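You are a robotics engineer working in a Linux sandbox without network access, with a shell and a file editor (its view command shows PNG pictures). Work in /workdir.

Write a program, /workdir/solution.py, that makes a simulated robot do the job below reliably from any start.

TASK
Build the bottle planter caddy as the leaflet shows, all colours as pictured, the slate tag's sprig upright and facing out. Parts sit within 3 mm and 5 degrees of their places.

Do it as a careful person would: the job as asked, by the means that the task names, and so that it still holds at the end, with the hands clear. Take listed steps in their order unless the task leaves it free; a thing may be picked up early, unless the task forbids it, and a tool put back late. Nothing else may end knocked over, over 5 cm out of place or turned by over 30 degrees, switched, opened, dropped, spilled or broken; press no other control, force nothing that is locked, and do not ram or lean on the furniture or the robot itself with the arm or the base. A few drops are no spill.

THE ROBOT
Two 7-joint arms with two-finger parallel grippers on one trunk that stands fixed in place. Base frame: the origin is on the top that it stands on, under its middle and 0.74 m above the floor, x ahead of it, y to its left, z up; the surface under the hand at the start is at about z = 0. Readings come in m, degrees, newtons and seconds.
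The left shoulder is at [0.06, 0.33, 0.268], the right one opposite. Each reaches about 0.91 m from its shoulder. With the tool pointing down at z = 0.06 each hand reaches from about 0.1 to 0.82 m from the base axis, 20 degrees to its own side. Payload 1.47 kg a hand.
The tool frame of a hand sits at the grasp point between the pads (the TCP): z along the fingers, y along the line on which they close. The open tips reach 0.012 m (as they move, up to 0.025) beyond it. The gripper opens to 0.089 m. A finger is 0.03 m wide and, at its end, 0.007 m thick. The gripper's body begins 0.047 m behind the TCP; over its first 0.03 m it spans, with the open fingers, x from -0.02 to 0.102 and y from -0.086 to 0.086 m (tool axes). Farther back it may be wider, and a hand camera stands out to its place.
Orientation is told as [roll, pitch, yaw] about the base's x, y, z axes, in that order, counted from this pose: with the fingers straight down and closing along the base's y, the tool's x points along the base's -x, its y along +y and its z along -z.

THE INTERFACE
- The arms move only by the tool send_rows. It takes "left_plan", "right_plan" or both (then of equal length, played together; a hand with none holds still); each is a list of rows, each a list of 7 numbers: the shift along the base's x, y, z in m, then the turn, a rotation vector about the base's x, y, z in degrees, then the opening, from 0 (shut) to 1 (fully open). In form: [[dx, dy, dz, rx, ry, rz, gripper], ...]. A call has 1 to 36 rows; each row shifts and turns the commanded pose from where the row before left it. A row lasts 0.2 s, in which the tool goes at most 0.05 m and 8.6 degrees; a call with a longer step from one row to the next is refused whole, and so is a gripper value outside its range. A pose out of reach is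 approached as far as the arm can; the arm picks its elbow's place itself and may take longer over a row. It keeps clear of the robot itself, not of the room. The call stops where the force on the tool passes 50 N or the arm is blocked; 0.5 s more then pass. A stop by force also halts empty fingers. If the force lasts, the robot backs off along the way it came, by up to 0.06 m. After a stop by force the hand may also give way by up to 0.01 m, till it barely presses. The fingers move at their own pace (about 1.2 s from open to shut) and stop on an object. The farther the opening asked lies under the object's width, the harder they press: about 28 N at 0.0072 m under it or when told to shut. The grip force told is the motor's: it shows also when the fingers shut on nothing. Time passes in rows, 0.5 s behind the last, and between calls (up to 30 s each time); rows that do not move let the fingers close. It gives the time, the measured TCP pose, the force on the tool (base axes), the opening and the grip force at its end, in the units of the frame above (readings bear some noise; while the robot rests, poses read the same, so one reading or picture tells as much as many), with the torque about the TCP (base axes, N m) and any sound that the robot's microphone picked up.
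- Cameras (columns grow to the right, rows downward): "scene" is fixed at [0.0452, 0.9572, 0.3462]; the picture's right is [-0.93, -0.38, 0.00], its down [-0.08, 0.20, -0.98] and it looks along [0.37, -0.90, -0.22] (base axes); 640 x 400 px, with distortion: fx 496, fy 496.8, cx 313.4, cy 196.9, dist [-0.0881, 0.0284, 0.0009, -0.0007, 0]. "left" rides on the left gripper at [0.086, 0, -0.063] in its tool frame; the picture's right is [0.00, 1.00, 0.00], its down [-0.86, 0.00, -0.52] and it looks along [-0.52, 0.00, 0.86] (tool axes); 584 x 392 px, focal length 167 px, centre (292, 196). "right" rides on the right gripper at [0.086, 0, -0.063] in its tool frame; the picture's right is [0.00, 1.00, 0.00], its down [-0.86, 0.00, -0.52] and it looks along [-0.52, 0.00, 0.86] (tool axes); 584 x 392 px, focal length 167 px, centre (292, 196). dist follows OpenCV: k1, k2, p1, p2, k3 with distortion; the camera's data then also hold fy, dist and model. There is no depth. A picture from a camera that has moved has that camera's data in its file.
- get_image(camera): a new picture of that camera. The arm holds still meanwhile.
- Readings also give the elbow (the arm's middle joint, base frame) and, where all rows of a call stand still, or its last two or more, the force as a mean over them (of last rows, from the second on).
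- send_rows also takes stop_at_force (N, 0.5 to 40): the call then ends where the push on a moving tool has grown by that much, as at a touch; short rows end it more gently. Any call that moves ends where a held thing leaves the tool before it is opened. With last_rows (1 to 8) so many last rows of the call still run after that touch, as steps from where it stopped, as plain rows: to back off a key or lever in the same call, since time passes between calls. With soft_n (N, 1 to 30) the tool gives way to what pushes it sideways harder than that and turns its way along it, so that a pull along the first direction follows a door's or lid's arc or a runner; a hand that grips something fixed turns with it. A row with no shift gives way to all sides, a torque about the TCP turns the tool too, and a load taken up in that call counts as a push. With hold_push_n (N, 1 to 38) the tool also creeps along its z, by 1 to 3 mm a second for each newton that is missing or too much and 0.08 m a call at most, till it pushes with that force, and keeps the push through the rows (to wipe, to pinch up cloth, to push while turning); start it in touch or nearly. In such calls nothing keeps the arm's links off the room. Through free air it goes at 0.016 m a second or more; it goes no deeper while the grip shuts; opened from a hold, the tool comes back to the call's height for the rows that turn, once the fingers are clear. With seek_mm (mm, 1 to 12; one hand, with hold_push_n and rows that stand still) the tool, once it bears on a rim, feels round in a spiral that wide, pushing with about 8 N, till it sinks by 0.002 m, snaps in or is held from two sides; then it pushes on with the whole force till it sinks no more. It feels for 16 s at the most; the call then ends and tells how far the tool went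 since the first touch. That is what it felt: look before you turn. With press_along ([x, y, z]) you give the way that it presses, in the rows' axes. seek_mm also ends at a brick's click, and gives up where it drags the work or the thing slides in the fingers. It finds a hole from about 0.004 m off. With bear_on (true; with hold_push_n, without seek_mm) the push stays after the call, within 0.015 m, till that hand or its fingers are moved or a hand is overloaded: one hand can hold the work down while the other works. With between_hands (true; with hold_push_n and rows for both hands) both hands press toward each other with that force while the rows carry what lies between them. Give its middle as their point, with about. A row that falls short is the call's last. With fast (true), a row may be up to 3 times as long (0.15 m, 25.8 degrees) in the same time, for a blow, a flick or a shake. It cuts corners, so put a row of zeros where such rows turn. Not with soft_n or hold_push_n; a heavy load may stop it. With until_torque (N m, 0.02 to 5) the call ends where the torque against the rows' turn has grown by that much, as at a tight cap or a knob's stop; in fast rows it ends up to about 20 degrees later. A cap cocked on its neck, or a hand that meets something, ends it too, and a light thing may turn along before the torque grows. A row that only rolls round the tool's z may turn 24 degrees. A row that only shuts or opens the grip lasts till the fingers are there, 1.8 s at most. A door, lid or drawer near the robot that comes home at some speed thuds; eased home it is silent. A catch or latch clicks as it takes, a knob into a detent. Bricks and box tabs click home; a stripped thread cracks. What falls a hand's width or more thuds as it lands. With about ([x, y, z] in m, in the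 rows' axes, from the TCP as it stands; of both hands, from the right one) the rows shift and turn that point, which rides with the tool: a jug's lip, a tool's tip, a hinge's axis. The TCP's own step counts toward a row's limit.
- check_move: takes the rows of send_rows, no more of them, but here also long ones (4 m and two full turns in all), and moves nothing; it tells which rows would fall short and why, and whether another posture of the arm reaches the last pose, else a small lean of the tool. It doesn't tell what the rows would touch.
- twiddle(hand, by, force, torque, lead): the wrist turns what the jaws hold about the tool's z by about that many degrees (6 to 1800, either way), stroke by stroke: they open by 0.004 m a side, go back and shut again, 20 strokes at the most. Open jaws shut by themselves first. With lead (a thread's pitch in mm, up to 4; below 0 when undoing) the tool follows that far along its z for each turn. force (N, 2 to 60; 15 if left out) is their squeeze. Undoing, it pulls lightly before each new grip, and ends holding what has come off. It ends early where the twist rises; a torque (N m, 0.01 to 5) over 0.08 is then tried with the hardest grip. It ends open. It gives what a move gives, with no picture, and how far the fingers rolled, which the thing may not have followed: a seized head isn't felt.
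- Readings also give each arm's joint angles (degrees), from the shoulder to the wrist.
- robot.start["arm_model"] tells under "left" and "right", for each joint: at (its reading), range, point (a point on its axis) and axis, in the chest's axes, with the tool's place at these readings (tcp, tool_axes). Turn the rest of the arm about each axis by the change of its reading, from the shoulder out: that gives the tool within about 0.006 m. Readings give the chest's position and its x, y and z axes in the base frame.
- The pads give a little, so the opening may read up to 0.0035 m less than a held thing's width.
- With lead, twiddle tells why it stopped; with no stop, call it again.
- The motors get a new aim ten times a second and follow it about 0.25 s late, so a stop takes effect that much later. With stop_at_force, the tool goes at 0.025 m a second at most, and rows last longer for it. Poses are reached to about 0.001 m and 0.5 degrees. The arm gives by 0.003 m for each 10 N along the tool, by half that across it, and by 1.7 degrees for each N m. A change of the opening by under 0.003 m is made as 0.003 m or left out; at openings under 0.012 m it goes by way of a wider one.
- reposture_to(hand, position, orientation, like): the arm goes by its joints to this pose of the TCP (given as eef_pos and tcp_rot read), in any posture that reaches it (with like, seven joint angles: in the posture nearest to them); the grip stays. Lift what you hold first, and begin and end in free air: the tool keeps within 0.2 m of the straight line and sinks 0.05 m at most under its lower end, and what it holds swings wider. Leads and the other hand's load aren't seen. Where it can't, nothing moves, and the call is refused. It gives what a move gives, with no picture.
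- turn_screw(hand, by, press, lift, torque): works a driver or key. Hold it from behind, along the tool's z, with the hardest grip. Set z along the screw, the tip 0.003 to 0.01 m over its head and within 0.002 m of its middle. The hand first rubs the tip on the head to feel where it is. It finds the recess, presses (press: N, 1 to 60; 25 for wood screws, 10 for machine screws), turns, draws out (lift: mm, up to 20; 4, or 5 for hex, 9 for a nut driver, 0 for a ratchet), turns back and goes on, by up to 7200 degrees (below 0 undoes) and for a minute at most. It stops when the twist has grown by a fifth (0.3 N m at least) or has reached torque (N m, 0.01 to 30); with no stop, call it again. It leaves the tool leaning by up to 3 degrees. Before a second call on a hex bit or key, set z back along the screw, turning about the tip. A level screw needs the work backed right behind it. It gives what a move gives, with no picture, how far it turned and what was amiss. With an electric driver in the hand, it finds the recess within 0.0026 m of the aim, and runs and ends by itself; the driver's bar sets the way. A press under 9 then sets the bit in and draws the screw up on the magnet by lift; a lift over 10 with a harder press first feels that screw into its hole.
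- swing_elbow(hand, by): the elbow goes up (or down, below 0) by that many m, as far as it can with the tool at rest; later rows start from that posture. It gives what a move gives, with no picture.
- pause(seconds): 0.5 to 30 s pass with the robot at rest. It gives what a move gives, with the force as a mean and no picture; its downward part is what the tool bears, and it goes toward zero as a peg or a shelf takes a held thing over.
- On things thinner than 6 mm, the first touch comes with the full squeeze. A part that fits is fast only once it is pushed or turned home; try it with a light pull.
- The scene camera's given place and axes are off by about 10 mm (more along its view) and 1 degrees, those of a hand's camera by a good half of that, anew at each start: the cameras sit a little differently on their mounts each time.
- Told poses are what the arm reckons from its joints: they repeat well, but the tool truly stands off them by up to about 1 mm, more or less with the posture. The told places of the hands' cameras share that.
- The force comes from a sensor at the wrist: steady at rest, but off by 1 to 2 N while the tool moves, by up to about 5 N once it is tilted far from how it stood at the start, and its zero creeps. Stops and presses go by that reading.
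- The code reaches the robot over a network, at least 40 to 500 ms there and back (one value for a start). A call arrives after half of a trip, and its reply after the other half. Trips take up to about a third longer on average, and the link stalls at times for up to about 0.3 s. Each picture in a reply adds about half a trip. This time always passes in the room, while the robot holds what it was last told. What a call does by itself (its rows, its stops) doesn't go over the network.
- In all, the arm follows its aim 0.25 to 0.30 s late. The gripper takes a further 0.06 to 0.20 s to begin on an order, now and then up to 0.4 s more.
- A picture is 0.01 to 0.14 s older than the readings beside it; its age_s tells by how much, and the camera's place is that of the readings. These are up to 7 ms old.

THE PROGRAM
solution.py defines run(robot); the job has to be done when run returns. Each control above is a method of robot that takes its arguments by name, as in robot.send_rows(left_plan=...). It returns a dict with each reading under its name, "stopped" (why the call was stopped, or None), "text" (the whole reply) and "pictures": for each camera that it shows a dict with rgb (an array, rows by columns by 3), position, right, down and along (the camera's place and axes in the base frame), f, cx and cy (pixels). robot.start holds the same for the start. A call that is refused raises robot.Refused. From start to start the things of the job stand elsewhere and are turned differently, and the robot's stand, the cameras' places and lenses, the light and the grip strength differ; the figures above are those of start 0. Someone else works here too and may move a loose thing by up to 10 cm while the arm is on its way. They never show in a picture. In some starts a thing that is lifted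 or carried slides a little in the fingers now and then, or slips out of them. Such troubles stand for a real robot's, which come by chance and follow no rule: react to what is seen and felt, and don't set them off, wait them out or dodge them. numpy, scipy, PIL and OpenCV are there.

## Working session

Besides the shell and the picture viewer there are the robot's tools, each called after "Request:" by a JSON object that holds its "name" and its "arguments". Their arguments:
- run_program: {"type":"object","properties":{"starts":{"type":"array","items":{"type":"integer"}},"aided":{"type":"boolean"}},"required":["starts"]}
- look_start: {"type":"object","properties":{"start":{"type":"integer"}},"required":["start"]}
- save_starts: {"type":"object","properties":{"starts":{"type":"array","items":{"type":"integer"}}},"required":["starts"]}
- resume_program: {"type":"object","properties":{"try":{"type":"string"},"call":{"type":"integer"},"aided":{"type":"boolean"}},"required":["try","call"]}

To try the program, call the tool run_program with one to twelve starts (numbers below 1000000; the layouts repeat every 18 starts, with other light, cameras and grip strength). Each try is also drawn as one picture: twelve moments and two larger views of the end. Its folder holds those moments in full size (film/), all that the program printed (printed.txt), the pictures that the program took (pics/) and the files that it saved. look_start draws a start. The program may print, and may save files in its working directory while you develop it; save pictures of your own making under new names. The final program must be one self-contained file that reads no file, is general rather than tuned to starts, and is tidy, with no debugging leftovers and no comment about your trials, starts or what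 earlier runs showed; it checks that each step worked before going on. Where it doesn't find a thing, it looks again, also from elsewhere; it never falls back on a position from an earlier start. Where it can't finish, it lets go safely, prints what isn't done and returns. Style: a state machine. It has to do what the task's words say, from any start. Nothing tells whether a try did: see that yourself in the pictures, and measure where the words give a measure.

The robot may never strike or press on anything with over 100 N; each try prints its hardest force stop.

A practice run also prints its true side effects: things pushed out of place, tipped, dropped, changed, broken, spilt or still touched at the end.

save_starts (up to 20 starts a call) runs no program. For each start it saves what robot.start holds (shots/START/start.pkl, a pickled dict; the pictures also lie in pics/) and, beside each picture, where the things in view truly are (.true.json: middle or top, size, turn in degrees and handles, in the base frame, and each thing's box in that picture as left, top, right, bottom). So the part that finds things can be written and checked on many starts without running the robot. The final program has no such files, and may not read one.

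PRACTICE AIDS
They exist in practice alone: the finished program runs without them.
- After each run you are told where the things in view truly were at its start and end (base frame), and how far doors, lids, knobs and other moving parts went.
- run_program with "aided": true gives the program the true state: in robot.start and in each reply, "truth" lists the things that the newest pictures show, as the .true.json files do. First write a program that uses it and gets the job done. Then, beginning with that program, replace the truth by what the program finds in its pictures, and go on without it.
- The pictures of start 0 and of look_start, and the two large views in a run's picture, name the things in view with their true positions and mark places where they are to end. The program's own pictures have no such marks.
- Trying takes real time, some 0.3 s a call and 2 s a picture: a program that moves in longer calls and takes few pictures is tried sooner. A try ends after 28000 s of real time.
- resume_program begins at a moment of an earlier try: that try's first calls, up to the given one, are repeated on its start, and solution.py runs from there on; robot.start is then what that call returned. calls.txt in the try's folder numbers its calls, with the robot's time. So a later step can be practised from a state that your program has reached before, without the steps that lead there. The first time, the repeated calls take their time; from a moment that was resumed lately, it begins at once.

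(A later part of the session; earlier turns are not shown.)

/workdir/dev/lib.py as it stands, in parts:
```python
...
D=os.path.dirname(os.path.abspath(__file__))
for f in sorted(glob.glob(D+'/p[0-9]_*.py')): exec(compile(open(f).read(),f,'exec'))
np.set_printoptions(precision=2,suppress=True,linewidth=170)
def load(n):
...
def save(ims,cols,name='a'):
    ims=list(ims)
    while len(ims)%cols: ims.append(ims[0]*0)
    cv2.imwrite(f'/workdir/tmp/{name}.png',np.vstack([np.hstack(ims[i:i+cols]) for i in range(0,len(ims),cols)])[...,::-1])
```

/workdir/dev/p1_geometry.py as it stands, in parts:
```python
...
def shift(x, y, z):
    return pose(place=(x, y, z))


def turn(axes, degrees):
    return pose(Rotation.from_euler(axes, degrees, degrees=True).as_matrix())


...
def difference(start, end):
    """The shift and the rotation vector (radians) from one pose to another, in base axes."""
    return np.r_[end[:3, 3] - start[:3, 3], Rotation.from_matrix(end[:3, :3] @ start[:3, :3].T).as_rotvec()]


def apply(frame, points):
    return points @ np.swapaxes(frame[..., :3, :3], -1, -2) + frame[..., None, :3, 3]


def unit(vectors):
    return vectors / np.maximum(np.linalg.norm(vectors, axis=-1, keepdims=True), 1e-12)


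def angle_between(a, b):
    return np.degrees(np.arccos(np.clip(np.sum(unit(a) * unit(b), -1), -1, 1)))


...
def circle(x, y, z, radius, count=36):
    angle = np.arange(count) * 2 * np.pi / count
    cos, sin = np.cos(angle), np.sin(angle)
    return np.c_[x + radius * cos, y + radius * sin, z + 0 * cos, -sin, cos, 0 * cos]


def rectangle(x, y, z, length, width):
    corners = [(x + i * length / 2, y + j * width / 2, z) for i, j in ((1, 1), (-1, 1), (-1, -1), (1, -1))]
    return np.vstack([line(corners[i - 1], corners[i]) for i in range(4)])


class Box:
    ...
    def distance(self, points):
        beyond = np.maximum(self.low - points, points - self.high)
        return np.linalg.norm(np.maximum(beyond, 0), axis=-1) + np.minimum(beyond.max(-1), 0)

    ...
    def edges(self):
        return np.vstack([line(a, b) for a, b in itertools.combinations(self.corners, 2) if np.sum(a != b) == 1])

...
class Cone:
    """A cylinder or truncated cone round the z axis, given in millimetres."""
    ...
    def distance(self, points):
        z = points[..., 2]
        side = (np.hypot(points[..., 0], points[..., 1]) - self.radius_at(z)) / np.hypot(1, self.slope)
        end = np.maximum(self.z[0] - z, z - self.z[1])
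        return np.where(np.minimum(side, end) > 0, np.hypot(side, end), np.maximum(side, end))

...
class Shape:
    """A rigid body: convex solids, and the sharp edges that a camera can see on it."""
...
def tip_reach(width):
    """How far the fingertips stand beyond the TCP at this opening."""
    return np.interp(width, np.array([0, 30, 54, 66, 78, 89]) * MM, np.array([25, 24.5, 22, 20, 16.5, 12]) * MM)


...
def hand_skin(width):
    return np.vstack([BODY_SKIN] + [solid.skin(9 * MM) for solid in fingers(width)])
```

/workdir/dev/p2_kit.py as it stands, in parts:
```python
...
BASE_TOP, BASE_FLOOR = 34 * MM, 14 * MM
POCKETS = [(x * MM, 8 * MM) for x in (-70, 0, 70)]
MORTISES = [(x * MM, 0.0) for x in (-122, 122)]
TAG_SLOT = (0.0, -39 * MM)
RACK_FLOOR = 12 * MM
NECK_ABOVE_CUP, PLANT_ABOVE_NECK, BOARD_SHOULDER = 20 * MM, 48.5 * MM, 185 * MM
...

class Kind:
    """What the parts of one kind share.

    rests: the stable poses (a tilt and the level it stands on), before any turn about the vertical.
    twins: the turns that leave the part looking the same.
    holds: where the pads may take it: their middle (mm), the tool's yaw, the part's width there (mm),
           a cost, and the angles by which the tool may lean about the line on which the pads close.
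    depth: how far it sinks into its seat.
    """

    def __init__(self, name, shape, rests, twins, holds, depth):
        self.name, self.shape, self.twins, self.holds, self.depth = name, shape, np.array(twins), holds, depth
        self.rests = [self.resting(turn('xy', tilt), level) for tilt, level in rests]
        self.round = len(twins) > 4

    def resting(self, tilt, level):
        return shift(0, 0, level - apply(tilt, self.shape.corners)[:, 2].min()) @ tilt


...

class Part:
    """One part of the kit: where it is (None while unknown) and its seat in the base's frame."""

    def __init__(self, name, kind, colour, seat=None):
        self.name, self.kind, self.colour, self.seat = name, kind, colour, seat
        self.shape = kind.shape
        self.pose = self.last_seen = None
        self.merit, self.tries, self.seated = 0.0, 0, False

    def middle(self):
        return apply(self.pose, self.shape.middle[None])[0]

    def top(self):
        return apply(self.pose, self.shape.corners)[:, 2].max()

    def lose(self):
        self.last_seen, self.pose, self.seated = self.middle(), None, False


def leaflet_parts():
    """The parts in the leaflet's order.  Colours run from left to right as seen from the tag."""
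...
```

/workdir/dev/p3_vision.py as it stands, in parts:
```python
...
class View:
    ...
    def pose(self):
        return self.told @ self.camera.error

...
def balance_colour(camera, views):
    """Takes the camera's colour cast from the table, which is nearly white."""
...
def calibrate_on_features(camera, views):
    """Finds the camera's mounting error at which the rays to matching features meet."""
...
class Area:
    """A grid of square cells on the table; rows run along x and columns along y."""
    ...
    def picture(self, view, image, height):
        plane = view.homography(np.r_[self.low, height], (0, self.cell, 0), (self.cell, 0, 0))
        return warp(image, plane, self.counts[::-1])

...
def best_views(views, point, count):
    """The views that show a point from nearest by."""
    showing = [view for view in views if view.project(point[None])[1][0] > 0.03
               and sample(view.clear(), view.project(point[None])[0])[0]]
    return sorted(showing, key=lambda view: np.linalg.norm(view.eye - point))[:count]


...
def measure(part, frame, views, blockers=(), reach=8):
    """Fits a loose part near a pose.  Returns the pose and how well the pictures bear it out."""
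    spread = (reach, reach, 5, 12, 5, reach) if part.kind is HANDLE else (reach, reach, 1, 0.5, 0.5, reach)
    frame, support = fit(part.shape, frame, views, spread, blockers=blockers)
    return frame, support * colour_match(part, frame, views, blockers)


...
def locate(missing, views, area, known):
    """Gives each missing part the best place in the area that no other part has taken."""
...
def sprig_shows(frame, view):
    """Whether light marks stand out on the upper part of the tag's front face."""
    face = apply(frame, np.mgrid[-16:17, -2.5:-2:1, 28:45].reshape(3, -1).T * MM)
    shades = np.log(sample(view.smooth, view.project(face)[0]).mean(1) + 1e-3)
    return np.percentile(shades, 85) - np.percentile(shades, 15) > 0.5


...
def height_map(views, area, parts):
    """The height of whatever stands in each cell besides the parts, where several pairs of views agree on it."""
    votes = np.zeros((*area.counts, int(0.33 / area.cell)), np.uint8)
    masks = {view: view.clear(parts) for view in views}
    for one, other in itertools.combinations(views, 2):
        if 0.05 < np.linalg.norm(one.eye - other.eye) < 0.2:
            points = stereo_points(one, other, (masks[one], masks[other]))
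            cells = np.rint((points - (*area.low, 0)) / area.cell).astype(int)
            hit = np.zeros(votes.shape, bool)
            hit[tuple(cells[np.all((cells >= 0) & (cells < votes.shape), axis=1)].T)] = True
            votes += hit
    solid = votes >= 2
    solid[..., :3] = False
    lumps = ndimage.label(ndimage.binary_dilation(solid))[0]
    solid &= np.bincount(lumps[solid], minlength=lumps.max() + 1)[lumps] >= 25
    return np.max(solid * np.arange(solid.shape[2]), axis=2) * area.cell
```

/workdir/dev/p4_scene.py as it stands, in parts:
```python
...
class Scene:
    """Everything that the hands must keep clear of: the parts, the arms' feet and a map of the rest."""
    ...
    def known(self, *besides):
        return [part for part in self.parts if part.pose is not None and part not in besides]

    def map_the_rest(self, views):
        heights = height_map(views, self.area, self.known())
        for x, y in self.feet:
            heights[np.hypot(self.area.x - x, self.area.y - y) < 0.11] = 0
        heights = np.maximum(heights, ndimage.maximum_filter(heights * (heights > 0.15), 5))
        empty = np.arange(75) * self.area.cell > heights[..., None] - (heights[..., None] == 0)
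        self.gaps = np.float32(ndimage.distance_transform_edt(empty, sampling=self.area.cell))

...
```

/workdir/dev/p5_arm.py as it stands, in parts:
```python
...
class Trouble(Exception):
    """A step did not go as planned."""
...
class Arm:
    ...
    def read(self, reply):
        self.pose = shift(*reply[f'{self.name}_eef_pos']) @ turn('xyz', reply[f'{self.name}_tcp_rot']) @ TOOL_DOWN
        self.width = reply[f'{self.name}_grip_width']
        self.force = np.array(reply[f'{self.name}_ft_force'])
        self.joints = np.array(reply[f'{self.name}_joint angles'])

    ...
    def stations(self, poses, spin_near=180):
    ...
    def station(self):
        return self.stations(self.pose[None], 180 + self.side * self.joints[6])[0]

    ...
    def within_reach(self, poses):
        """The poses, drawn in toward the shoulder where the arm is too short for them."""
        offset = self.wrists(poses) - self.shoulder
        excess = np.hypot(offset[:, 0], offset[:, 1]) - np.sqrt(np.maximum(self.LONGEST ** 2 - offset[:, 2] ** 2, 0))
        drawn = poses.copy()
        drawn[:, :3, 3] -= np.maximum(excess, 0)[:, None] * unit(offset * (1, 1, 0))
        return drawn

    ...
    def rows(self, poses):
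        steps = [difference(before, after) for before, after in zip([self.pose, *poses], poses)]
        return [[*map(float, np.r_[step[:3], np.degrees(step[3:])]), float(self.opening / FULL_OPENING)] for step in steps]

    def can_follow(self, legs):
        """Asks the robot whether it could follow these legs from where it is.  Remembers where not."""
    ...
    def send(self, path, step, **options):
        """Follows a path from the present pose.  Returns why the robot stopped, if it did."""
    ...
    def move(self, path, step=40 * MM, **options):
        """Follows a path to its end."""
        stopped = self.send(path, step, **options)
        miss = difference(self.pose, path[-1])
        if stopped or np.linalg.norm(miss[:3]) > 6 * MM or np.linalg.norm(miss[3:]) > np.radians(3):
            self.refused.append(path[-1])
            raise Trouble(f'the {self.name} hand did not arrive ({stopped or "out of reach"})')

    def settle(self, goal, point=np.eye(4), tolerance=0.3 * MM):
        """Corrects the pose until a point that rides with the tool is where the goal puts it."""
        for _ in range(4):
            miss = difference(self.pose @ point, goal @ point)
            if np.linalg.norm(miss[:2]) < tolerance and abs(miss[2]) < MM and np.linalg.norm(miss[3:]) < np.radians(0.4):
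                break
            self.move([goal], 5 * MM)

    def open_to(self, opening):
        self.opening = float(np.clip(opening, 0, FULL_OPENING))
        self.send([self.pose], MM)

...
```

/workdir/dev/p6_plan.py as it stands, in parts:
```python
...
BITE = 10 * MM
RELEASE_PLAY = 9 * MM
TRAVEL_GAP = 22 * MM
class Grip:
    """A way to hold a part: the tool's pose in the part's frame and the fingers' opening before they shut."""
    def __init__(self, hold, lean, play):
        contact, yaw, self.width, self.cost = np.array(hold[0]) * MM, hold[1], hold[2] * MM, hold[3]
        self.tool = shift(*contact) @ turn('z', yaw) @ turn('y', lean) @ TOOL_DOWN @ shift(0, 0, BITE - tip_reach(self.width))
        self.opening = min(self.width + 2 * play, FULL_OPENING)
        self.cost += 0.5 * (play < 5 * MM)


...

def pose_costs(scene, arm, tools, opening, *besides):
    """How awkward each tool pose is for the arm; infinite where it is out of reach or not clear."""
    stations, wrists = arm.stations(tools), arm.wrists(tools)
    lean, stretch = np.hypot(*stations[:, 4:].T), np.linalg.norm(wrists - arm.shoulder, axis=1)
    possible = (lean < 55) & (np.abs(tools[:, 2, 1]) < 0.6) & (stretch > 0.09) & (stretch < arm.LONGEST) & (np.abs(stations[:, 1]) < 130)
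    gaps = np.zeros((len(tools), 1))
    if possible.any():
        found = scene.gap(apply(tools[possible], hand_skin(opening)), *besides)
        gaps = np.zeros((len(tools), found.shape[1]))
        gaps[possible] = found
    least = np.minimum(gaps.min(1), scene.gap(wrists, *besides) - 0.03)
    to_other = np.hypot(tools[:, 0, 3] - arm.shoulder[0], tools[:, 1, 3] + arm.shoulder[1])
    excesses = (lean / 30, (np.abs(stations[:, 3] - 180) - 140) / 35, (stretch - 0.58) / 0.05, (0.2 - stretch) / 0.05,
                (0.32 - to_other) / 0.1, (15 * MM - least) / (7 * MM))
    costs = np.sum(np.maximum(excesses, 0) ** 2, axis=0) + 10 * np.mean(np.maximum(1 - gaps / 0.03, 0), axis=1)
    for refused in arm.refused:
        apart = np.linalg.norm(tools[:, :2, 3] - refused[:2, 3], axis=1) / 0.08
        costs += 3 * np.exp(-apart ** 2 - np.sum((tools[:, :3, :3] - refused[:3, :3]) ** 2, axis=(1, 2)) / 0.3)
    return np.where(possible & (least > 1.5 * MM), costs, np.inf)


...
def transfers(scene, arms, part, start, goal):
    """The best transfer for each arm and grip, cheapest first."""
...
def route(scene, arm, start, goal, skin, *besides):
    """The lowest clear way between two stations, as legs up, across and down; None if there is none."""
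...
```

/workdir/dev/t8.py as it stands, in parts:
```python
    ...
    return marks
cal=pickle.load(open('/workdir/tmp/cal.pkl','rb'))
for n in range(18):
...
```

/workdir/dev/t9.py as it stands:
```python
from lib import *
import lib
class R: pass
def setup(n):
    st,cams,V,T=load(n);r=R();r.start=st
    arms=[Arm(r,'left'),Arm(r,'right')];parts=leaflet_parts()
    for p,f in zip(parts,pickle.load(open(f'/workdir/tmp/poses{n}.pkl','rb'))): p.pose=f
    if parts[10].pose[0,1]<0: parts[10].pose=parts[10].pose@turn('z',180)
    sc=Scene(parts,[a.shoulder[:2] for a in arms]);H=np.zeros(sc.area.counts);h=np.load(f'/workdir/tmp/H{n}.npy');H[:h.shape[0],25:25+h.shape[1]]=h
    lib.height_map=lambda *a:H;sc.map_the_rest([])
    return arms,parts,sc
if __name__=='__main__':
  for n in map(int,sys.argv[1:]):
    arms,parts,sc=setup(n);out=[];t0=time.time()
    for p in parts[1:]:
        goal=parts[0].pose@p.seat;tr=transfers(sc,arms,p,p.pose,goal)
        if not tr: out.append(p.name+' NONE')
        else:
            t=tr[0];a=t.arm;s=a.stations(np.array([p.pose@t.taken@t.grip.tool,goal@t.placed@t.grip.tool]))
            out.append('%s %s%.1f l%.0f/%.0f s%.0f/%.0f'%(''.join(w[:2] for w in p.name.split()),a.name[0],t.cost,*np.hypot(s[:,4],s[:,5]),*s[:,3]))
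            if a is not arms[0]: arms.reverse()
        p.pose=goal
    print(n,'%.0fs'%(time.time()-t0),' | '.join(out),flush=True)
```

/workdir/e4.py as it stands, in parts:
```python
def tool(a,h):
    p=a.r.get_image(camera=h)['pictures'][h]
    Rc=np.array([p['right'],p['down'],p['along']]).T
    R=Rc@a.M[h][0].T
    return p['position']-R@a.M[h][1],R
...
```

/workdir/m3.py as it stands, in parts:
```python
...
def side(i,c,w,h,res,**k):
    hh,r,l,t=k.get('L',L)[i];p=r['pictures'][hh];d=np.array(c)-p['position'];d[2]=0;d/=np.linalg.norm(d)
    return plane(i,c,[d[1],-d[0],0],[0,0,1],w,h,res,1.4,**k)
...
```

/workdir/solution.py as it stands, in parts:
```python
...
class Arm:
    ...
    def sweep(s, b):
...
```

```bash
cd /workdir/dev; python3 - <<'E'
s=open('p3_vision.py').read()
s=s.replace('''    solid = votes >= 2
    solid[..., :3] = False
    lumps = ndimage.label(ndimage.binary_dilation(solid))[0]
    solid &= np.bincount(lumps[solid], minlength=lumps.max() + 1)[lumps] >= 25
''','''    solid = votes >= 2
    solid[..., :3] = False
    lumps = ndimage.label(ndimage.binary_dilation(solid))[0]
    solid &= np.bincount(lumps[solid], minlength=lumps.max() + 1)[lumps] >= 25
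    density = ndimage.gaussian_filter(np.float32(votes), 0.7)
    solid &= density > 0.55 * ndimage.maximum_filter(density, 5)
''')
open('p3_vision.py','w').write(s)
E
cat > t11.py <<'E'
from lib import *
cal=pickle.load(open('/workdir/tmp/cal.pkl','rb'));ims=[]
for n in map(int,sys.argv[1:]):
    st,cams,V,T=load(n)
    for h,c in cams.items(): c.error,c.cast=cal[n,h]
    parts=leaflet_parts()
    for p,f in zip(parts,pickle.load(open(f'/workdir/tmp/poses{n}.pkl','rb'))): p.pose=f
    area=Area((-.15,-.6),(.8,1.05),6*MM)
    H=height_map(V,area,parts);np.save(f'/workdir/tmp/H{n}.npy',H)
    im=cv2.applyColorMap(np.uint8(np.clip(H/.15,0,1)*255),cv2.COLORMAP_TURBO)[...,::-1].copy();im[H==0]=255
    im=cv2.resize(im,None,fx=6,fy=6,interpolation=0)
    for t in T:
        c=np.array(t['centre']);s=t['size'];a=np.radians(t['yaw']);R=np.array([[np.cos(a),-np.sin(a)],[np.sin(a),np.cos(a)]])
        q=(np.array([c[:2]+R@[i*s[0]/2,j*s[1]/2] for i,j in((1,1),(1,-1),(-1,-1),(-1,1))])[:,::-1]-area.low[::-1])/area.cell*6+3
        cv2.polylines(im,[np.int32(q)],True,(0,0,0),1)
    c=(parts[10].pose[1::-1,3]+(-.04,.06)-area.low[::-1])/area.cell*6
    im=cv2.getRectSubPix(im,(260,260),tuple(c))[::-1,::-1].copy();cv2.putText(im,str(n),(5,25),0,.8,(0,0,0),2);ims.append(im)
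save(ims,6)
E
python3 t11.py $(seq 0 17)
```

```text
(no output)
```

View /workdir/tmp/a.png

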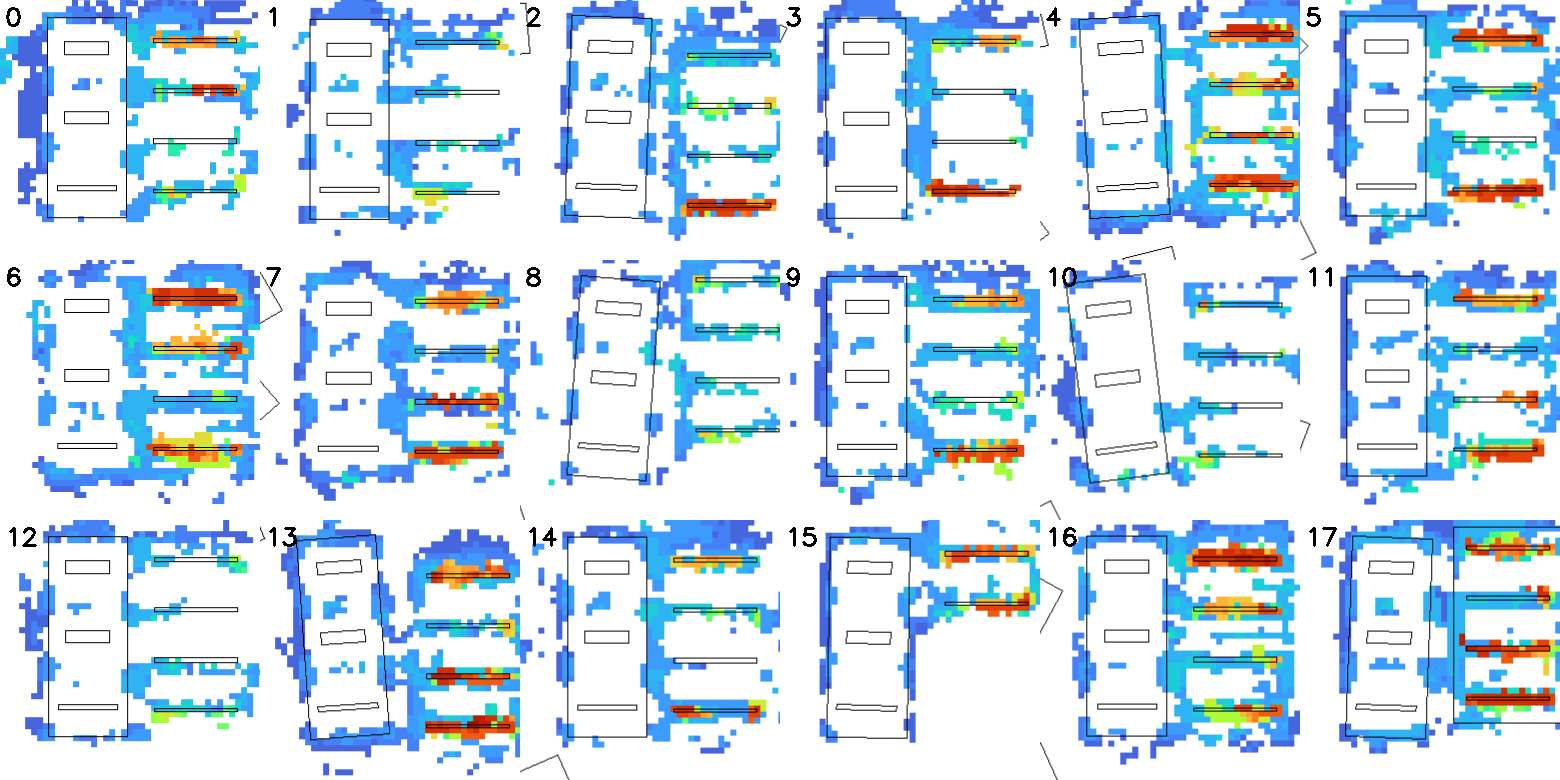

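```bash
cd /workdir/dev; python3 - <<'E'
s=open('p2_kit.py').read()
i=s.index('class Kind:');j=s.index('class Part:')
s=s[:i]+'''class Hold:
    """Where the pads may take a part: their middle and the part's width there (mm), the tool's yaw
    and roll, the angles by which it may lean about the line on which the pads close, and a cost."""

    def __init__(self, middle, width, yaw=0, roll=0, leans=range(-50, 51, 10), cost=0.0):
        self.frame = shift(*np.multiply(middle, MM)) @ turn('xz', (roll, yaw))
        self.width, self.leans, self.cost = width * MM, leans, cost


class Kind:
    """What the parts of one kind share.

    rests: the stable poses (a tilt and the level it stands on), before any turn about the vertical.
    twins: the turns that leave the part looking the same.
    depth: how far it sinks into its seat.
    """

    def __init__(self, name, shape, rests, twins, holds, depth=BASE_TOP - BASE_FLOOR):
        self.name, self.shape, self.twins, self.holds, self.depth = name, shape, np.array(twins), holds, depth
        self.rests = [self.resting(turn('xy', tilt), level) for tilt, level in rests]
        self.round = len(twins) > 4

    def resting(self, tilt, level):
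        return shift(0, 0, level - apply(tilt, self.shape.corners)[:, 2].min()) @ tilt


def block_shape(boxes, marks=()):
    return Shape(boxes, [box.edges() for box in boxes] + list(marks))


def rim(height):
    return [circle(0, 0, height * MM, 27 * MM), circle(0, 0, height * MM, 24 * MM)]


NO_TURN = [np.eye(4)]
HALF_TURN = [np.eye(4), turn('z', 180)]
ANY_TURN = [turn('z', angle) for angle in range(0, 360, 10)]
STANDING, IN_RACK = ((0, 0), 0), ((0, 0), RACK_FLOOR)

BASE = Kind('base',
            Shape([Box((-140, -52, 0), (140, 52, 34))],
                  [rectangle(0, 0, BASE_TOP, 280 * MM, 104 * MM), rectangle(*TAG_SLOT, BASE_TOP, 61.2 * MM, 5.8 * MM)]
                  + [circle(*at, BASE_TOP, 27.75 * MM) for at in POCKETS]
                  + [rectangle(*at, BASE_TOP, 12.6 * MM, 44.6 * MM) for at in MORTISES]),
            [STANDING], NO_TURN,
            [Hold((x, 8, 29), 23, yaw, leans=[0]) for x in (-35, 35) for yaw in (-90, 90)])
CUP = Kind('cup',
           Shape([Cone(0, 27, 70, 27)], rim(70) + [circle(0, 0, 0, 27 * MM)]),
           [STANDING, ((0, 90), 0)], ANY_TURN, [Hold((0, 0, 52), 54)])
NECK = Kind('neck',
            Shape([Cone(0, 11, 30, 11), Cone(30, 11, 55, 27), Cone(55, 27, 80, 27)], rim(80) + [circle(0, 0, 0, 11 * MM, 12)]),
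            [STANDING, IN_RACK, ((0, 73.8), 0)], ANY_TURN, [Hold((0, 0, 68), 54)], depth=70 * MM - NECK_ABOVE_CUP)
PLANT = Kind('succulent',
             Shape([Cone(0, 19, 36, 20.5), Cone(36, 23, 48, 23), Cone(48, 23, 60, 12)],
                   [circle(0, 0, 0, 19 * MM), circle(0, 0, 46 * MM, 23 * MM)]),
             [STANDING, ((0, 80), 0)], ANY_TURN, [Hold((0, 0, 48), 50)], depth=80 * MM - PLANT_ABOVE_NECK)
TAG = Kind('tag',
           block_shape([Box((-30, -2.5, 0), (30, 2.5, 50))]),
           [IN_RACK, ((90, 0), 0)], NO_TURN,
           [Hold((0, y, 43), 60, 90, leans=range(-35, 1, 5), cost=-y / 20) for y in (0, -4, -8)])
BOARD = Kind('end board',
             block_shape([Box((-6, -22, 0), (6, 22, 185)), Box((-6, -8, 185), (6, 8, 205))]),
             [IN_RACK, ((0, 90), 0)], HALF_TURN,
             [Hold((0, 0, 160), 12, 90, leans=range(-20, 21, 10)), Hold((0, 0, 165), 44, cost=0.5)])
HANDLE = Kind('handle',
              block_shape([Box((-140, -16, 0), (140, 16, 14))], [rectangle(*at, 14 * MM, 12.8 * MM, 16.8 * MM) for at in MORTISES]),
              [IN_RACK, STANDING], HALF_TURN,
              [Hold((x, 0, 14), 32, leans=[0], cost=abs(x + 35) / 30) for x in (-20, -35, -50)]
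              + [Hold((x, 0, 9), 34, roll=roll, leans=[0], cost=2) for x in (-20, -35, -50) for roll in (-12, 12)])


'''+s[j:]
open('p2_kit.py','w').write(s)
s=open('p6_plan.py').read()
i=s.index('        contact, yaw');j=s.index('def pose_costs')
s=s[:i]+'''        self.tool = hold.frame @ turn('y', lean) @ TOOL_DOWN @ shift(0, 0, BITE - tip_reach(hold.width))
        self.width, self.opening = hold.width, min(hold.width + 2 * play, FULL_OPENING)
        self.cost = hold.cost + 0.5 * (play < 5 * MM)


@functools.lru_cache(maxsize=None)
def grips(kind):
    """The grips at which only the pads touch the part."""
    every = [Grip(hold, lean, play) for hold in kind.holds for lean in hold.leans for play in (8 * MM, 3.5 * MM)]
    return [grip for grip in every if kind.shape.distance(apply(grip.tool, BODY_SKIN)).min() > 8 * MM]


'''+s[j:]
open('p6_plan.py','w').write(s)
s=open('p4_scene.py').read()
s=s.replace("        empty = np.arange(75) * self.area.cell > heights[..., None] - (heights[..., None] == 0)\n","        empty = np.arange(0.5, 75) * self.area.cell > heights[..., None]\n")
open('p4_scene.py','w').write(s)
E
export OMP_NUM_THREADS=1; (python3 t9.py 0 1 2 3 4 5 6 7 8 > ../tmp/o1 2>&1 & python3 t9.py 9 10 11 12 13 14 15 16 17 > ../tmp/o2 2>&1; wait); cat ../tmp/o1 ../tmp/o2 | awk -F'|' '{print substr($1,1,7),$10,$11,$12,$13}'
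```

```text
0 8s gr  slta l3.6 l16/15 s70/215   leenbo r1.4 l0/0 s174/214   rienbo r0.2 l0/0 s265/290   ha r0.3 l2/0 s239/204
1 10s g  slta l2.5 l10/10 s71/58   leenbo r1.5 l1/0 s174/205   rienbo r0.3 l1/0 s264/314   ha r0.6 l0/0 s224/210
2 9s gr  slta l8.1 l34/35 s70/52   leenbo l0.9 l10/10 s58/118   rienbo l0.5 l0/0 s153/236   ha l0.3 l1/0 s126/139
3 8s gr  slta l7.5 l20/20 s74/63   leenbo l1.0 l0/0 s66/131   rienbo l0.6 l10/10 s150/64   ha l0.3 l4/0 s138/149
4 6s gr  slta l5.0 l10/10 s30/180   leenbo l0.8 l0/0 s204/119   rienbo l0.2 l0/0 s289/332   ha l0.0 l1/0 s261/262
5 8s gr  slta l5.9 l25/25 s67/41   leenbo l0.8 l0/0 s54/104   rienbo l0.4 l0/0 s150/229   ha l0.3 l5/0 s105/130
6 6s gr  slta l12.0 l14/15 s30/31   leenbo l0.8 l0/0 s202/268   rienbo l0.2 l0/0 s288/224   ha l0.5 l2/0 s77/122
7 8s gr  slta r6.3 l26/25 s314/290   leenbo l1.2 l0/0 s54/90   rienbo l0.4 l0/0 s139/224   ha l0.2 l1/0 s116/122
8 11s g  slta l3.1 l10/10 s67/56   leenbo l1.2 l10/10 s62/126   rienbo r0.8 l0/0 s259/315   ha r0.4 l2/0 s220/211
9 9s gr  slta l5.0 l29/30 s67/48   leenbo l0.7 l0/0 s60/111   rienbo l0.5 l0/0 s143/54   ha l0.9 l2/0 s286/307
10 9s g  slta l4.6 l10/10 s78/155   leenbo r1.8 l0/0 s179/105   rienbo r0.3 l0/0 s269/222   ha r0.5 l4/0 s225/124
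11 8s g  slta l3.7 l19/20 s67/48   leenbo l0.7 l0/0 s60/111   rienbo l0.6 l0/0 s145/234   ha l0.9 l0/0 s166/136
12 8s g  slta l3.0 l10/10 s70/62   leenbo r1.5 l0/0 s174/212   rienbo r0.3 l0/0 s264/323   handle NONE
13 7s g  slta r6.0 l9/10 s320/287   leenbo l1.3 l0/0 s236/268   rienbo l0.3 l0/0 s320/224   ha l0.2 l5/0 s317/288
14 9s g  slta l5.1 l25/25 s70/58   leenbo r1.4 l0/0 s175/208   rienbo r0.3 l0/0 s85/138   ha r2.6 l1/0 s49/39
15 9s g  slta l3.4 l11/10 s77/55   leenbo l1.3 l0/0 s68/120   rienbo l0.5 l0/0 s152/239   ha l0.3 l2/0 s119/142
16 6s g  slta l8.4 l1/0 s30/27   leenbo l0.7 l0/0 s203/257   rienbo l0.2 l0/0 s288/225   ha l0.2 l0/0 s237/282
17 8s g  slta r2.7 l10/10 s309/290   leenbo l1.3 l0/0 s233/270   rienbo l0.2 l0/0 s316/224   ha l0.1 l1/0 s296/289
```

```bash
cd /workdir/dev; cat > p7_job.py <<'E'
# -------------------------------------------------------------------------------- the job

SURVEY_HEIGHT = 0.35
SURVEY_ARCS = {'left': ((0.27, -60, 100, 7), (0.52, 90, -50, 11)), 'right': ((0.27, -40, 70, 6), (0.52, 60, -15, 7))}
PECKS = np.array([(0, 0), (1, 0), (-1, 0), (0, 1), (0, -1), (1, 1), (-1, -1), (1, -1), (-1, 1),
                  (2, 0), (-2, 0), (0, 2), (0, -2)]) * 1.1 * MM
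MOST_TRIES = 8


def lifted(frame, height):
    return shift(0, 0, height) @ frame


def misfit(part, frame, goal):
    """By how many metres and degrees a pose of the part misses its goal."""
    twins = goal @ part.kind.twins
    distance = np.linalg.norm(np.subtract(*apply(np.array([frame, goal]), part.shape.middle[None])))
    if part.kind.round:
        return distance, angle_between(frame[:3, 2], goal[:3, 2])
    return distance, min(np.degrees(np.linalg.norm(difference(frame, twin)[3:])) for twin in twins)


class Job:
    """The state machine.  Each state is a method that returns the next state, or None at the end."""

    def __init__(self, robot):
        self.robot = robot
        self.arms = [Arm(robot, 'left'), Arm(robot, 'right')]
        self.parts = leaflet_parts()
        self.base = self.part = self.parts[0]
        self.scene = Scene(self.parts, [arm.shoulder[:2] for arm in self.arms])
        self.transfer = None
        self.held = None
        self.waypoint = None
        self.troubles = 0

    def run(self):
        state = self.survey
        while state:
            try:
                state = state()
            except (Trouble, self.robot.Refused) as trouble:
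                print(f'{self.part.name}: {trouble}')
                self.troubles += 1
                state = self.recover if self.troubles < 30 else None
        missing = [part.name for part in self.parts if not part.seated]
        print(f'Not done: {", ".join(missing)}.' if missing else 'The caddy is built.')

    # States

    def survey(self):
        """Looks over the whole bench, calibrates the cameras, and finds the parts and the obstacles."""
        for arm in self.arms:
            arm.move([lifted(arm.pose, max(SURVEY_HEIGHT - arm.pose[2, 3], MM))])
        self.park(self.arms[1])
        views = self.look_over_bench()
        for arm in self.arms:
            own = [view for view in views if view.camera is arm.camera]
            balance_colour(arm.camera, own)
            calibrate_on_features(arm.camera, own)
        locate([self.base], views, Area(*BENCH), [])
        if self.base.pose is None:
            raise Trouble('not found')
        self.calibrate_on_base(best_views(views, self.base.middle(), 16))
        locate(self.parts[1:], views, Area(*BENCH), [self.base])
        self.scene.map_the_rest(views)
        return self.lay_base

    def lay_base(self):
        """Looks at the base from near by, and has it moved if it lies where the job can't be done."""
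        for arm in self.arms[:]:
            if np.linalg.norm(self.base.middle() - arm.shoulder) < 0.7:
                self.calibrate_on_base(self.look_round(arm, self.base.middle(), 0.14, (45, 135, 225, 315)))
        self.waypoint = better_place_for_base(self.scene, self.arms, self.parts)
        self.base.seated = self.waypoint is None
        return self.choose

    def choose(self):
        """Takes the next of the leaflet's steps."""
        left = [part for part in self.parts if not part.seated]
        if not left:
            return self.finish
        self.part = left[0]
        if self.part.tries >= MOST_TRIES:
            return self.finish
        return self.search if self.base.pose is None or self.part.pose is None else self.plan

    def search(self):
        """Looks for the base or the part: round where it was, from farther off, then over the whole bench."""
        part = self.base if self.base.pose is None else self.part
        views = []
        for reach in (0.2, 0.4) if part.last_seen is not None else ():
            arm = self.arm if self.held is not None else self.nearest_arm(part.last_seen)
            views += self.look_round(arm, part.last_seen, reach * 0.5 + 0.13, (60, 180, 300) if reach < 0.3 else (240, 120))
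            area = Area(part.last_seen[:2] - reach - part.shape.size, part.last_seen[:2] + reach + part.shape.size)
            locate([part], views, area, self.scene.known(*self.load))
            if part.pose is not None:
                break
        if part.pose is None and self.held is None:
            locate([part], self.look_over_bench(), Area(*BENCH), self.scene.known())
        if part.pose is None:
            self.part.tries += 3
            raise Trouble(f'the {part.name} is not to be found')
        self.follow_base()
        return self.choose if self.held is None else self.carry

    def plan(self):
        """Chooses an arm and a grip with which the robot can fetch the part and set it down."""
        part = self.part
        if part.kind is TAG and not part.facing_known:
            part.pose = part.pose @ turn('z', 180 * (part.pose[0, 1] < 0))
        for _ in range(12):
            options = transfers(self.scene, self.arms, part, part.pose, self.goal())
            if not options:
                break
            self.transfer = option = options[0]
            self.use(option.arm)
            if self.arm.can_follow(self.rehearsal(option)):
                return self.approach
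        part.tries += 2
        raise Trouble('no way to fetch it and set it down')

    def approach(self):
        """Hovers over the part and makes sure that it and its neighbours are still where they were."""
        part, arm = self.part, self.arm
        arm.opening = FULL_OPENING
        before = part.pose
        self.travel(self.hover(self.pick_pose()))
        view = arm.look()
        moved = self.notice_moves(view)
        if part.pose is None or moved or misfit(part, part.pose, before)[0] > 6 * MM:
            return self.choose
        if part.kind is TAG and not sprig_shows(part.pose, view):
            part.pose, part.facing_known = part.pose @ turn('z', 180), True
            raise Trouble('its sprig is on the other face')
        return self.grip

    def grip(self):
        """Lowers the open fingers round the part, feeling for anything in the way, and shuts them."""
        part, arm, grip = self.part, self.arm, self.transfer.grip
        part.tries += 1
        pick = self.pick_pose()
        lead = shift(*0.03 * unit(UP - pick[2, 1] * pick[:3, 1])) @ pick
        arm.opening = grip.opening
        arm.move([lifted(lead, max(arm.pose[2, 3] - lead[2, 3] - 0.01, 0))], 5 * MM)
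        if arm.send([lead, pick], 4 * MM, stop_at_force=5) and arm.pose[2, 3] > pick[2, 3] + 3 * MM:
            arm.refused.append(pick)
            raise Trouble('the fingers met something on their way down')
        arm.settle(pick, tolerance=0.6 * MM)
        arm.open_to(grip.width - 12 * MM)
        if not self.holding():
            raise Trouble(f'the fingers shut to {arm.width:.3f} m')
        self.held = inverse(arm.pose) @ part.pose @ self.transfer.taken
        self.held[1, 3] -= apply(self.held, part.shape.middle[None] * (1, 1, 0))[0, 1] * (part is not self.base)
        if part is self.base:
            return self.slide_base
        self.rise()
        return self.carry

    def slide_base(self):
        arm, base = self.arm, self.base
        arm.move([self.waypoint @ inverse(self.held)], 4 * MM, stop_at_force=25)
        base.pose, self.waypoint = arm.pose @ self.held, None
        self.let_go()
        self.notice_moves(arm.look())
        base.seated = True
        return self.choose

    def carry(self):
        """Brings the part over its place, and looks at how it lies in the fingers and where the base is."""
        part, arm = self.part, self.arm
        for _ in range(8):
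            places = self.goal() @ part.kind.twins @ inverse(self.held)
            costs = pose_costs(self.scene, arm, places, self.transfer.grip.width + RELEASE_PLAY, part)
            costs += np.abs(arm.stations(places)[:, 3] - arm.station[3]) / 500
            if np.isinf(costs.min()):
                break
            self.transfer.placed = part.kind.twins[costs.argmin()]
            over = self.hover(places[costs.argmin()], part.kind.depth)
            if arm.can_follow(self.way_to(over) + [[over, places[costs.argmin()]]]):
                self.travel(over)
                return self.seat if self.sight() else self.search if self.base.pose is None else self.carry
        raise Trouble('no way to set it down as it is held')

    def seat(self):
        """Lowers the part into its place.  Where it lands on the rim, tries again a little to one side."""
        part, arm, depth = self.part, self.arm, self.part.kind.depth
        arm.move([lifted(self.place_pose(), arm.pose[2, 3] - self.place_pose()[2, 3] - 2 * MM)], 5 * MM)
        arm.move([lifted(self.place_pose(), depth + 8 * MM)], 5 * MM, stop_at_force=4)
        for peck in PECKS:
            if not self.sight():
                raise Trouble('the work has moved')
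            place = shift(*self.base.pose[:3, :2] @ peck) @ self.place_pose()
            arm.settle(lifted(place, depth + 4 * MM), self.held)
            stopped = arm.send([lifted(place, -2 * MM)], 1.5 * MM, stop_at_force=4)
            if stopped and 2 * MM < arm.pose[2, 3] - place[2, 3] < depth - 2 * MM:
                arm.send([lifted(arm.pose, place[2, 3] - arm.pose[2, 3] - 2 * MM)], 1.5 * MM, stop_at_force=10)
            self.check_hold()
            if arm.pose[2, 3] - place[2, 3] < 2 * MM:
                return self.release
            arm.move([lifted(arm.pose, place[2, 3] + depth + 8 * MM - arm.pose[2, 3])], 5 * MM)
        part.tries += 2
        raise Trouble('it does not go in')

    def release(self):
        """Lets go, draws back and checks that the part sits in its place."""
        part = self.part
        part.pose = self.goal() @ self.transfer.placed
        self.let_go()
        view = self.arm.look()
        frame, support = fit(part.shape, part.pose, [view], (3, 3, 2, 3, 3, 3), blockers=self.scene.known(part, self.base))
        print('  check', part.name, misfit(part, frame, part.pose), support)
        part.seated, self.waypoint = self.waypoint is None, None
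        return self.choose

    def recover(self):
        """Draws the hand back after any trouble, and goes on with whatever it still holds."""
        if self.held is not None and self.part is not self.base and self.holding() and self.part.tries < MOST_TRIES:
            self.part.tries += 1
            self.rise()
            return self.carry
        if self.held is not None:
            self.part.pose = self.arm.pose @ self.held
            self.part.lose()
        self.let_go()
        return self.choose if self.base.merit else self.survey

    def finish(self):
        self.park(self.arm)

    # Helpers

    @property
    def arm(self):
        """The arm at work.  The other one is parked."""
        return self.arms[0]

    @property
    def load(self):
        return () if self.held is None else (self.part,)

    def use(self, arm):
        if arm is not self.arm:
            self.park(self.arm)
            self.arms.reverse()

    def nearest_arm(self, point):
        return min(self.arms, key=lambda arm: np.linalg.norm(point - arm.shoulder) + 0.1 * (arm is not self.arm))

    def park(self, arm):
        for leg in route(self.scene, arm, arm.station, np.array([0.29, 80 * arm.side, 0.38, 180, 0, 0]), hand_skin(arm.opening)) or ():
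            arm.move(leg)

    def skin(self):
        """Points on the hand and its load, in the tool frame."""
        if self.held is None:
            return hand_skin(FULL_OPENING)
        return np.vstack([hand_skin(self.transfer.grip.opening), apply(self.held, self.part.shape.skin)])

    def way_to(self, tool):
        legs = route(self.scene, self.arm, self.arm.station, self.arm.stations(tool[None])[0], self.skin(), *self.load)
        if legs is None:
            self.arm.refused.append(tool)
            raise Trouble('no clear way')
        return legs

    def travel(self, tool):
        for leg in self.way_to(tool):
            self.arm.move(leg, 40 * MM if self.held is None else 30 * MM)
        self.check_hold()

    def hover(self, tool, least=0.0, skin=None):
        """The pose over this one at which the hand and its load are above all that stands near."""
        points = apply(tool, self.skin() if skin is None else skin)
        start = max(least + 15 * MM, TALLEST_LOOSE + 15 * MM - points[:, 2].min())
        for height in np.arange(start, 0.3, 5 * MM):
            if self.scene.gap(points + height * UP, *self.load).min() > 12 * MM and (
                    self.held is not None or points[:, 2].min() + height > self.part.top() + 25 * MM):
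                break
        return self.arm.within_reach(lifted(tool, height)[None])[0]

    def rise(self):
        over = self.hover(self.arm.pose, self.part.kind.depth * (self.held is not None))
        self.arm.move([over], 10 * MM)
        self.check_hold()

    def let_go(self):
        arm = self.arm
        if self.transfer and arm.opening < self.transfer.grip.width:
            arm.open_to(self.transfer.grip.width + RELEASE_PLAY)
        self.held = None
        points = apply(arm.pose, hand_skin(arm.opening))
        top = max(TALLEST_LOOSE, self.part.top() if self.part.pose is not None else 0)
        arm.move(arm.within_reach(lifted(arm.pose, max(top + 0.03 - points[:, 2].min(), 0.01))[None]), 10 * MM)
        arm.opening = FULL_OPENING

    def holding(self):
        return -6 * MM < self.arm.width - self.transfer.grip.width < 4 * MM

    def check_hold(self):
        if self.held is not None:
            self.part.pose = self.arm.pose @ self.held
            if not self.holding():
                raise Trouble('it has left the fingers')

    def goal(self):
        """Where the present part is to go."""
        if self.waypoint is not None:
            return self.waypoint
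        if self.part.kind is HANDLE:
            left, right = (apply(part.pose, BOARD_SHOULDER * UP[None])[0] for part in self.parts if part.kind is BOARD)
            return shift(*(left + right) / 2) @ turn('z', np.degrees(np.arctan2(*(right - left)[1::-1])))
        return self.base.pose @ self.part.seat

    def pick_pose(self):
        return self.part.pose @ self.transfer.taken @ self.transfer.grip.tool

    def place_pose(self):
        return self.goal() @ self.transfer.placed @ inverse(self.held)

    def rehearsal(self, transfer):
        """The legs of a whole transfer, roughly as they will be moved."""
        arm, pick = self.arm, self.pick_pose()
        place = self.goal() @ transfer.placed @ transfer.grip.tool
        over = self.hover(pick)
        start, end = arm.stations(np.array([over, place]))
        end[2] = max(start[2], end[2] + 0.04)
        across = arm.sweep(start, end)
        return self.way_to(over) + [[over, pick], [pick, over], across, [across[-1], place]]

    def look_over_bench(self):
        views = []
        for arm in self.arms[:]:
            self.use(arm)
            for radius, first, last, count in SURVEY_ARCS[arm.name]:
                way = 1 if last > first else -1
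                for i, azimuth in enumerate(np.linspace(first, last, count)):
                    spin = 180 - 90 * way + (-30, 0, 30, 0)[i % 4]
                    self.travel(arm.poses([(radius, azimuth, SURVEY_HEIGHT, spin, -10 * way * (i % 2), 8 - 8 * (i % 3))])[0])
                    views.append(arm.look())
        return views

    def look_round(self, arm, point, height, spins):
        """Pictures from above a point, with the camera on different sides of it."""
        self.use(arm)
        radius, azimuth = arm.stations(shift(*point)[None] @ TOOL_DOWN)[0, :2]
        views = []
        for spin in spins if arm.station[3] < 180 else spins[::-1]:
            tools = arm.within_reach(arm.poses([(max(radius, 0.24), azimuth, z, spin, 0, 0) for z in np.arange(height, 0.46, 0.02)]))
            points = apply(tools, self.skin())
            clear = (self.scene.gap(points, *self.load).min(1) > TRAVEL_GAP) & (points[..., 2].min(1) > TALLEST_LOOSE + 15 * MM)
            if clear.any():
                self.travel(tools[clear.argmax()])
                views.append(arm.look())
                views[-1].load = [copy.copy(part) for part in self.load]
        return views

    def calibrate_on_base(self, views):
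        cameras = [arm.camera for arm in self.arms if any(view.camera is arm.camera for view in views)]
        self.base.pose = fit(BASE.shape, self.base.pose, views, (10, 10, 0.2, 0.05, 0.05, 5),
                             blockers=self.scene.known(self.base), cameras=cameras)[0]

    def follow_base(self):
        for part in self.parts[1:]:
            if part.seated and self.base.pose is not None:
                part.pose = self.base.pose @ part.seat

    def notice_moves(self, view):
        """Measures the loose parts near the hand anew.  Tells whether one of them has left its place."""
        moved = False
        for part in self.scene.known(*self.load):
            own = part is self.part
            if own or not part.seated and np.linalg.norm(part.middle()[:2] - view.tool[:2, 3]) < 0.2:
                frame, merit = measure(part, part.pose, [view], self.scene.known(part, *self.load), reach=4)
                print('  seen', part.name, round(merit, 2), round(part.merit, 2), np.round(difference(part.pose, frame)[:3] * 1000, 1))
                if own and merit > 0.3 * part.merit:
                    part.pose = frame
                elif own:
                    part.lose()
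                    moved = True
        return moved

    def sight(self):
        """Measures the part in the fingers and the base in one picture.  Tells whether all is as expected."""
        part, arm = self.part, self.arm
        view = arm.look()
        frame, support = fit(part.shape, arm.pose @ self.held, [view], (2, 0.4, 2, 0.3, 1.5, 0.3), 4 * MM, about=arm.pose)
        print('  held', part.name, round(support, 2), np.round(difference(self.held, inverse(arm.pose) @ frame) * ([1000] * 3 + [57.3] * 3), 1))
        self.held, part.pose = inverse(arm.pose) @ frame, frame
        view.load = [copy.copy(part)]
        frame, support = fit(BASE.shape, self.base.pose, [view], (3, 3, 0.3, 0.05, 0.05, 1), 4 * MM, self.scene.known(self.base, part))
        print('  base', round(support, 2), np.round(difference(self.base.pose, frame) * ([1000] * 3 + [57.3] * 3), 1))
        if support < 0.35:
            self.base.lose()
            self.base.seated = True
            return False
        self.base.pose = frame
        self.follow_base()
        return True


def run(robot):
    Job(robot).run()
E
cat >> p6_plan.py <<'E'
def better_place_for_base(scene, arms, parts):
    """A place near by to which to slide the base, if the tag or the handle can't be fitted where it lies."""
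    base = parts[0]

    def outlook(frame):
        future = copy.copy(scene)
        future.parts = [copy.copy(part) for part in parts]
        future.parts[0].pose, cost = frame, 0
        for part in future.parts[1:]:
            if part.kind in (TAG, HANDLE) and part.pose is not None:
                cost += min([option.cost for option in transfers(future, arms, part, part.pose, frame @ part.seat)] + [20])
            part.pose = frame @ part.seat
        return cost

    return None


E
python3 - <<'E'
s=open('p2_kit.py').read()
s=s.replace("self.merit, self.tries, self.seated = 0.0, 0, False","self.merit, self.tries, self.seated, self.facing_known = 0.0, 0, False, False")
open('p2_kit.py','w').write(s)
E
cat > debug.py <<'E'


# ---- development hooks (not part of the final program)
import pickle, time
np.set_printoptions(precision=1, suppress=True, linewidth=200)
LOG = {'views': [], 'truth': {}, 'events': []}
_T0 = time.time()
_out = open('log.txt', 'w')
_print = print
def print(*a):
    _out.write(' '.join(map(str, a)) + '\n'); _out.flush()
    if not str(a[0]).startswith(' '): _print(*a)
class Spy:
    def __init__(s, robot):
        s.r, s.start, s.Refused, s.n, s.t, s.job = robot, robot.start, robot.Refused, 0, 0, None
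    def __getattr__(s, name):
        def call(**k):
            r = getattr(s.r, name)(**k); s.n += 1; s.t = r.get('t', s.t)
            if name == 'send_rows':
                h = 'left' if 'left_plan' in k else 'right'; rows = np.array(k[h + '_plan'])
                print('    #%d t%.0f %s n%d d%s r%s g%.0f %s-> p%s w%.1f F%s j%s %s' % (s.n, s.t, h[0], len(rows), rows[:, :3].sum(0) * 1e3, rows[:, 3:6].sum(0), rows[-1, 6] * 89,
                      'F%g ' % k['stop_at_force'] if 'stop_at_force' in k else '', np.array(r[h + '_eef_pos']) * 1e3, r[h + '_grip_width'] * 1e3, np.array(r[h + '_ft_force']), np.int32(r[h + '_joint angles']), r['stopped'] or ''))
                extra = [l for l in r['text'].split('\n') if 'reach' in l or 'sound' in l or 'heard' in l]
                if extra: print('    !!', extra)
            elif name == 'check_move':
                print('    #%d check %s' % (s.n, r['text'][:20] + re.sub(r'^[^(]*', '', r['text'])[:200]))
            elif name == 'get_image':
                s.truth = r.get('truth')
            else:
                print('    #%d %s %s %s' % (s.n, name, k, r['text'][-200:]))
            return r
        return call
_look = Arm.look
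def look(self):
    v = _look(self); job = self.robot.job
    LOG['views'].append(dict(n=self.robot.n, hand=self.name, jpg=cv2.imencode('.png', v.rgb)[1], told=v.told, lens=v.lens, tool=v.tool, width=v.width, error=self.camera.error.copy(), cast=self.camera.cast,
                             poses=[p.pose for p in job.parts], seated=[p.seated for p in job.parts], merits=[p.merit for p in job.parts], held=job.held, part=job.parts.index(job.part), state=job.now, truth=self.robot.truth))
    print('    #%d view %d' % (self.robot.n, len(LOG['views']) - 1))
    return v
Arm.look = look
def _wrap(name):
    f = getattr(Job, name)
    def g(self):
        self.now = name
        print(' [%s] %s t%.0f real%.0f' % (name, self.part.name, self.robot.t, time.time() - _T0))
        r = f(self)
        if name == 'plan' and self.transfer:
            t = self.transfer; print('  option', t.arm.name, round(t.cost, 1), 'open', t.grip.opening, t.arm.stations(np.array([self.pick_pose(), self.goal() @ t.placed @ t.grip.tool])).dot(np.diag([1e3, 1, 1e3, 1, 1, 1])).round().tolist())
        if name in ('survey', 'lay_base'):
            print('  cams', [difference(np.eye(4), a.camera.error) * ([1e3] * 3 + [57.3] * 3) for a in sorted(self.arms, key=lambda a: a.name)])
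        if name == 'survey':
            LOG['gaps'] = np.float16(self.scene.gaps[:, :, :50])
            for p in self.parts: print('  found', p.name, None if p.pose is None else p.middle() * 1e3, round(p.merit, 2))
        return r
    setattr(Job, name, g)
for _n in STATES: _wrap(_n)
def run(robot):
    spy = Spy(robot); job = spy.job = Job(spy); job.now = ''
    LOG['start'] = {k: v for k, v in robot.start.items() if k != 'pictures'}
    try:
        job.run()
    finally:
        print('sim', spy.t, 'real', round(time.time() - _T0), 'views', len(LOG['views']))
        pickle.dump(LOG, open('log.pkl', 'wb'))
E
cat > build.py <<'E'
import glob,sys,re,os
D=os.path.dirname(os.path.abspath(__file__))
s=''.join(open(f).read() for f in sorted(glob.glob(D+'/p[0-9]_*.py')))
if 'final' not in sys.argv:
    j=open(D+'/p7_job.py').read();j=j[j.index('# States'):j.index('# Helpers')]
    s+='\nSTATES = %r\n'%re.findall(r'def (\w+)\(self\)',j)+open(D+'/debug.py').read()
compile(s,'solution.py','exec');open(D+'/../solution.py','w').write(s);print(len(s.split('\n')),'lines')
E
python3 build.py
```

```text
1518 lines
```

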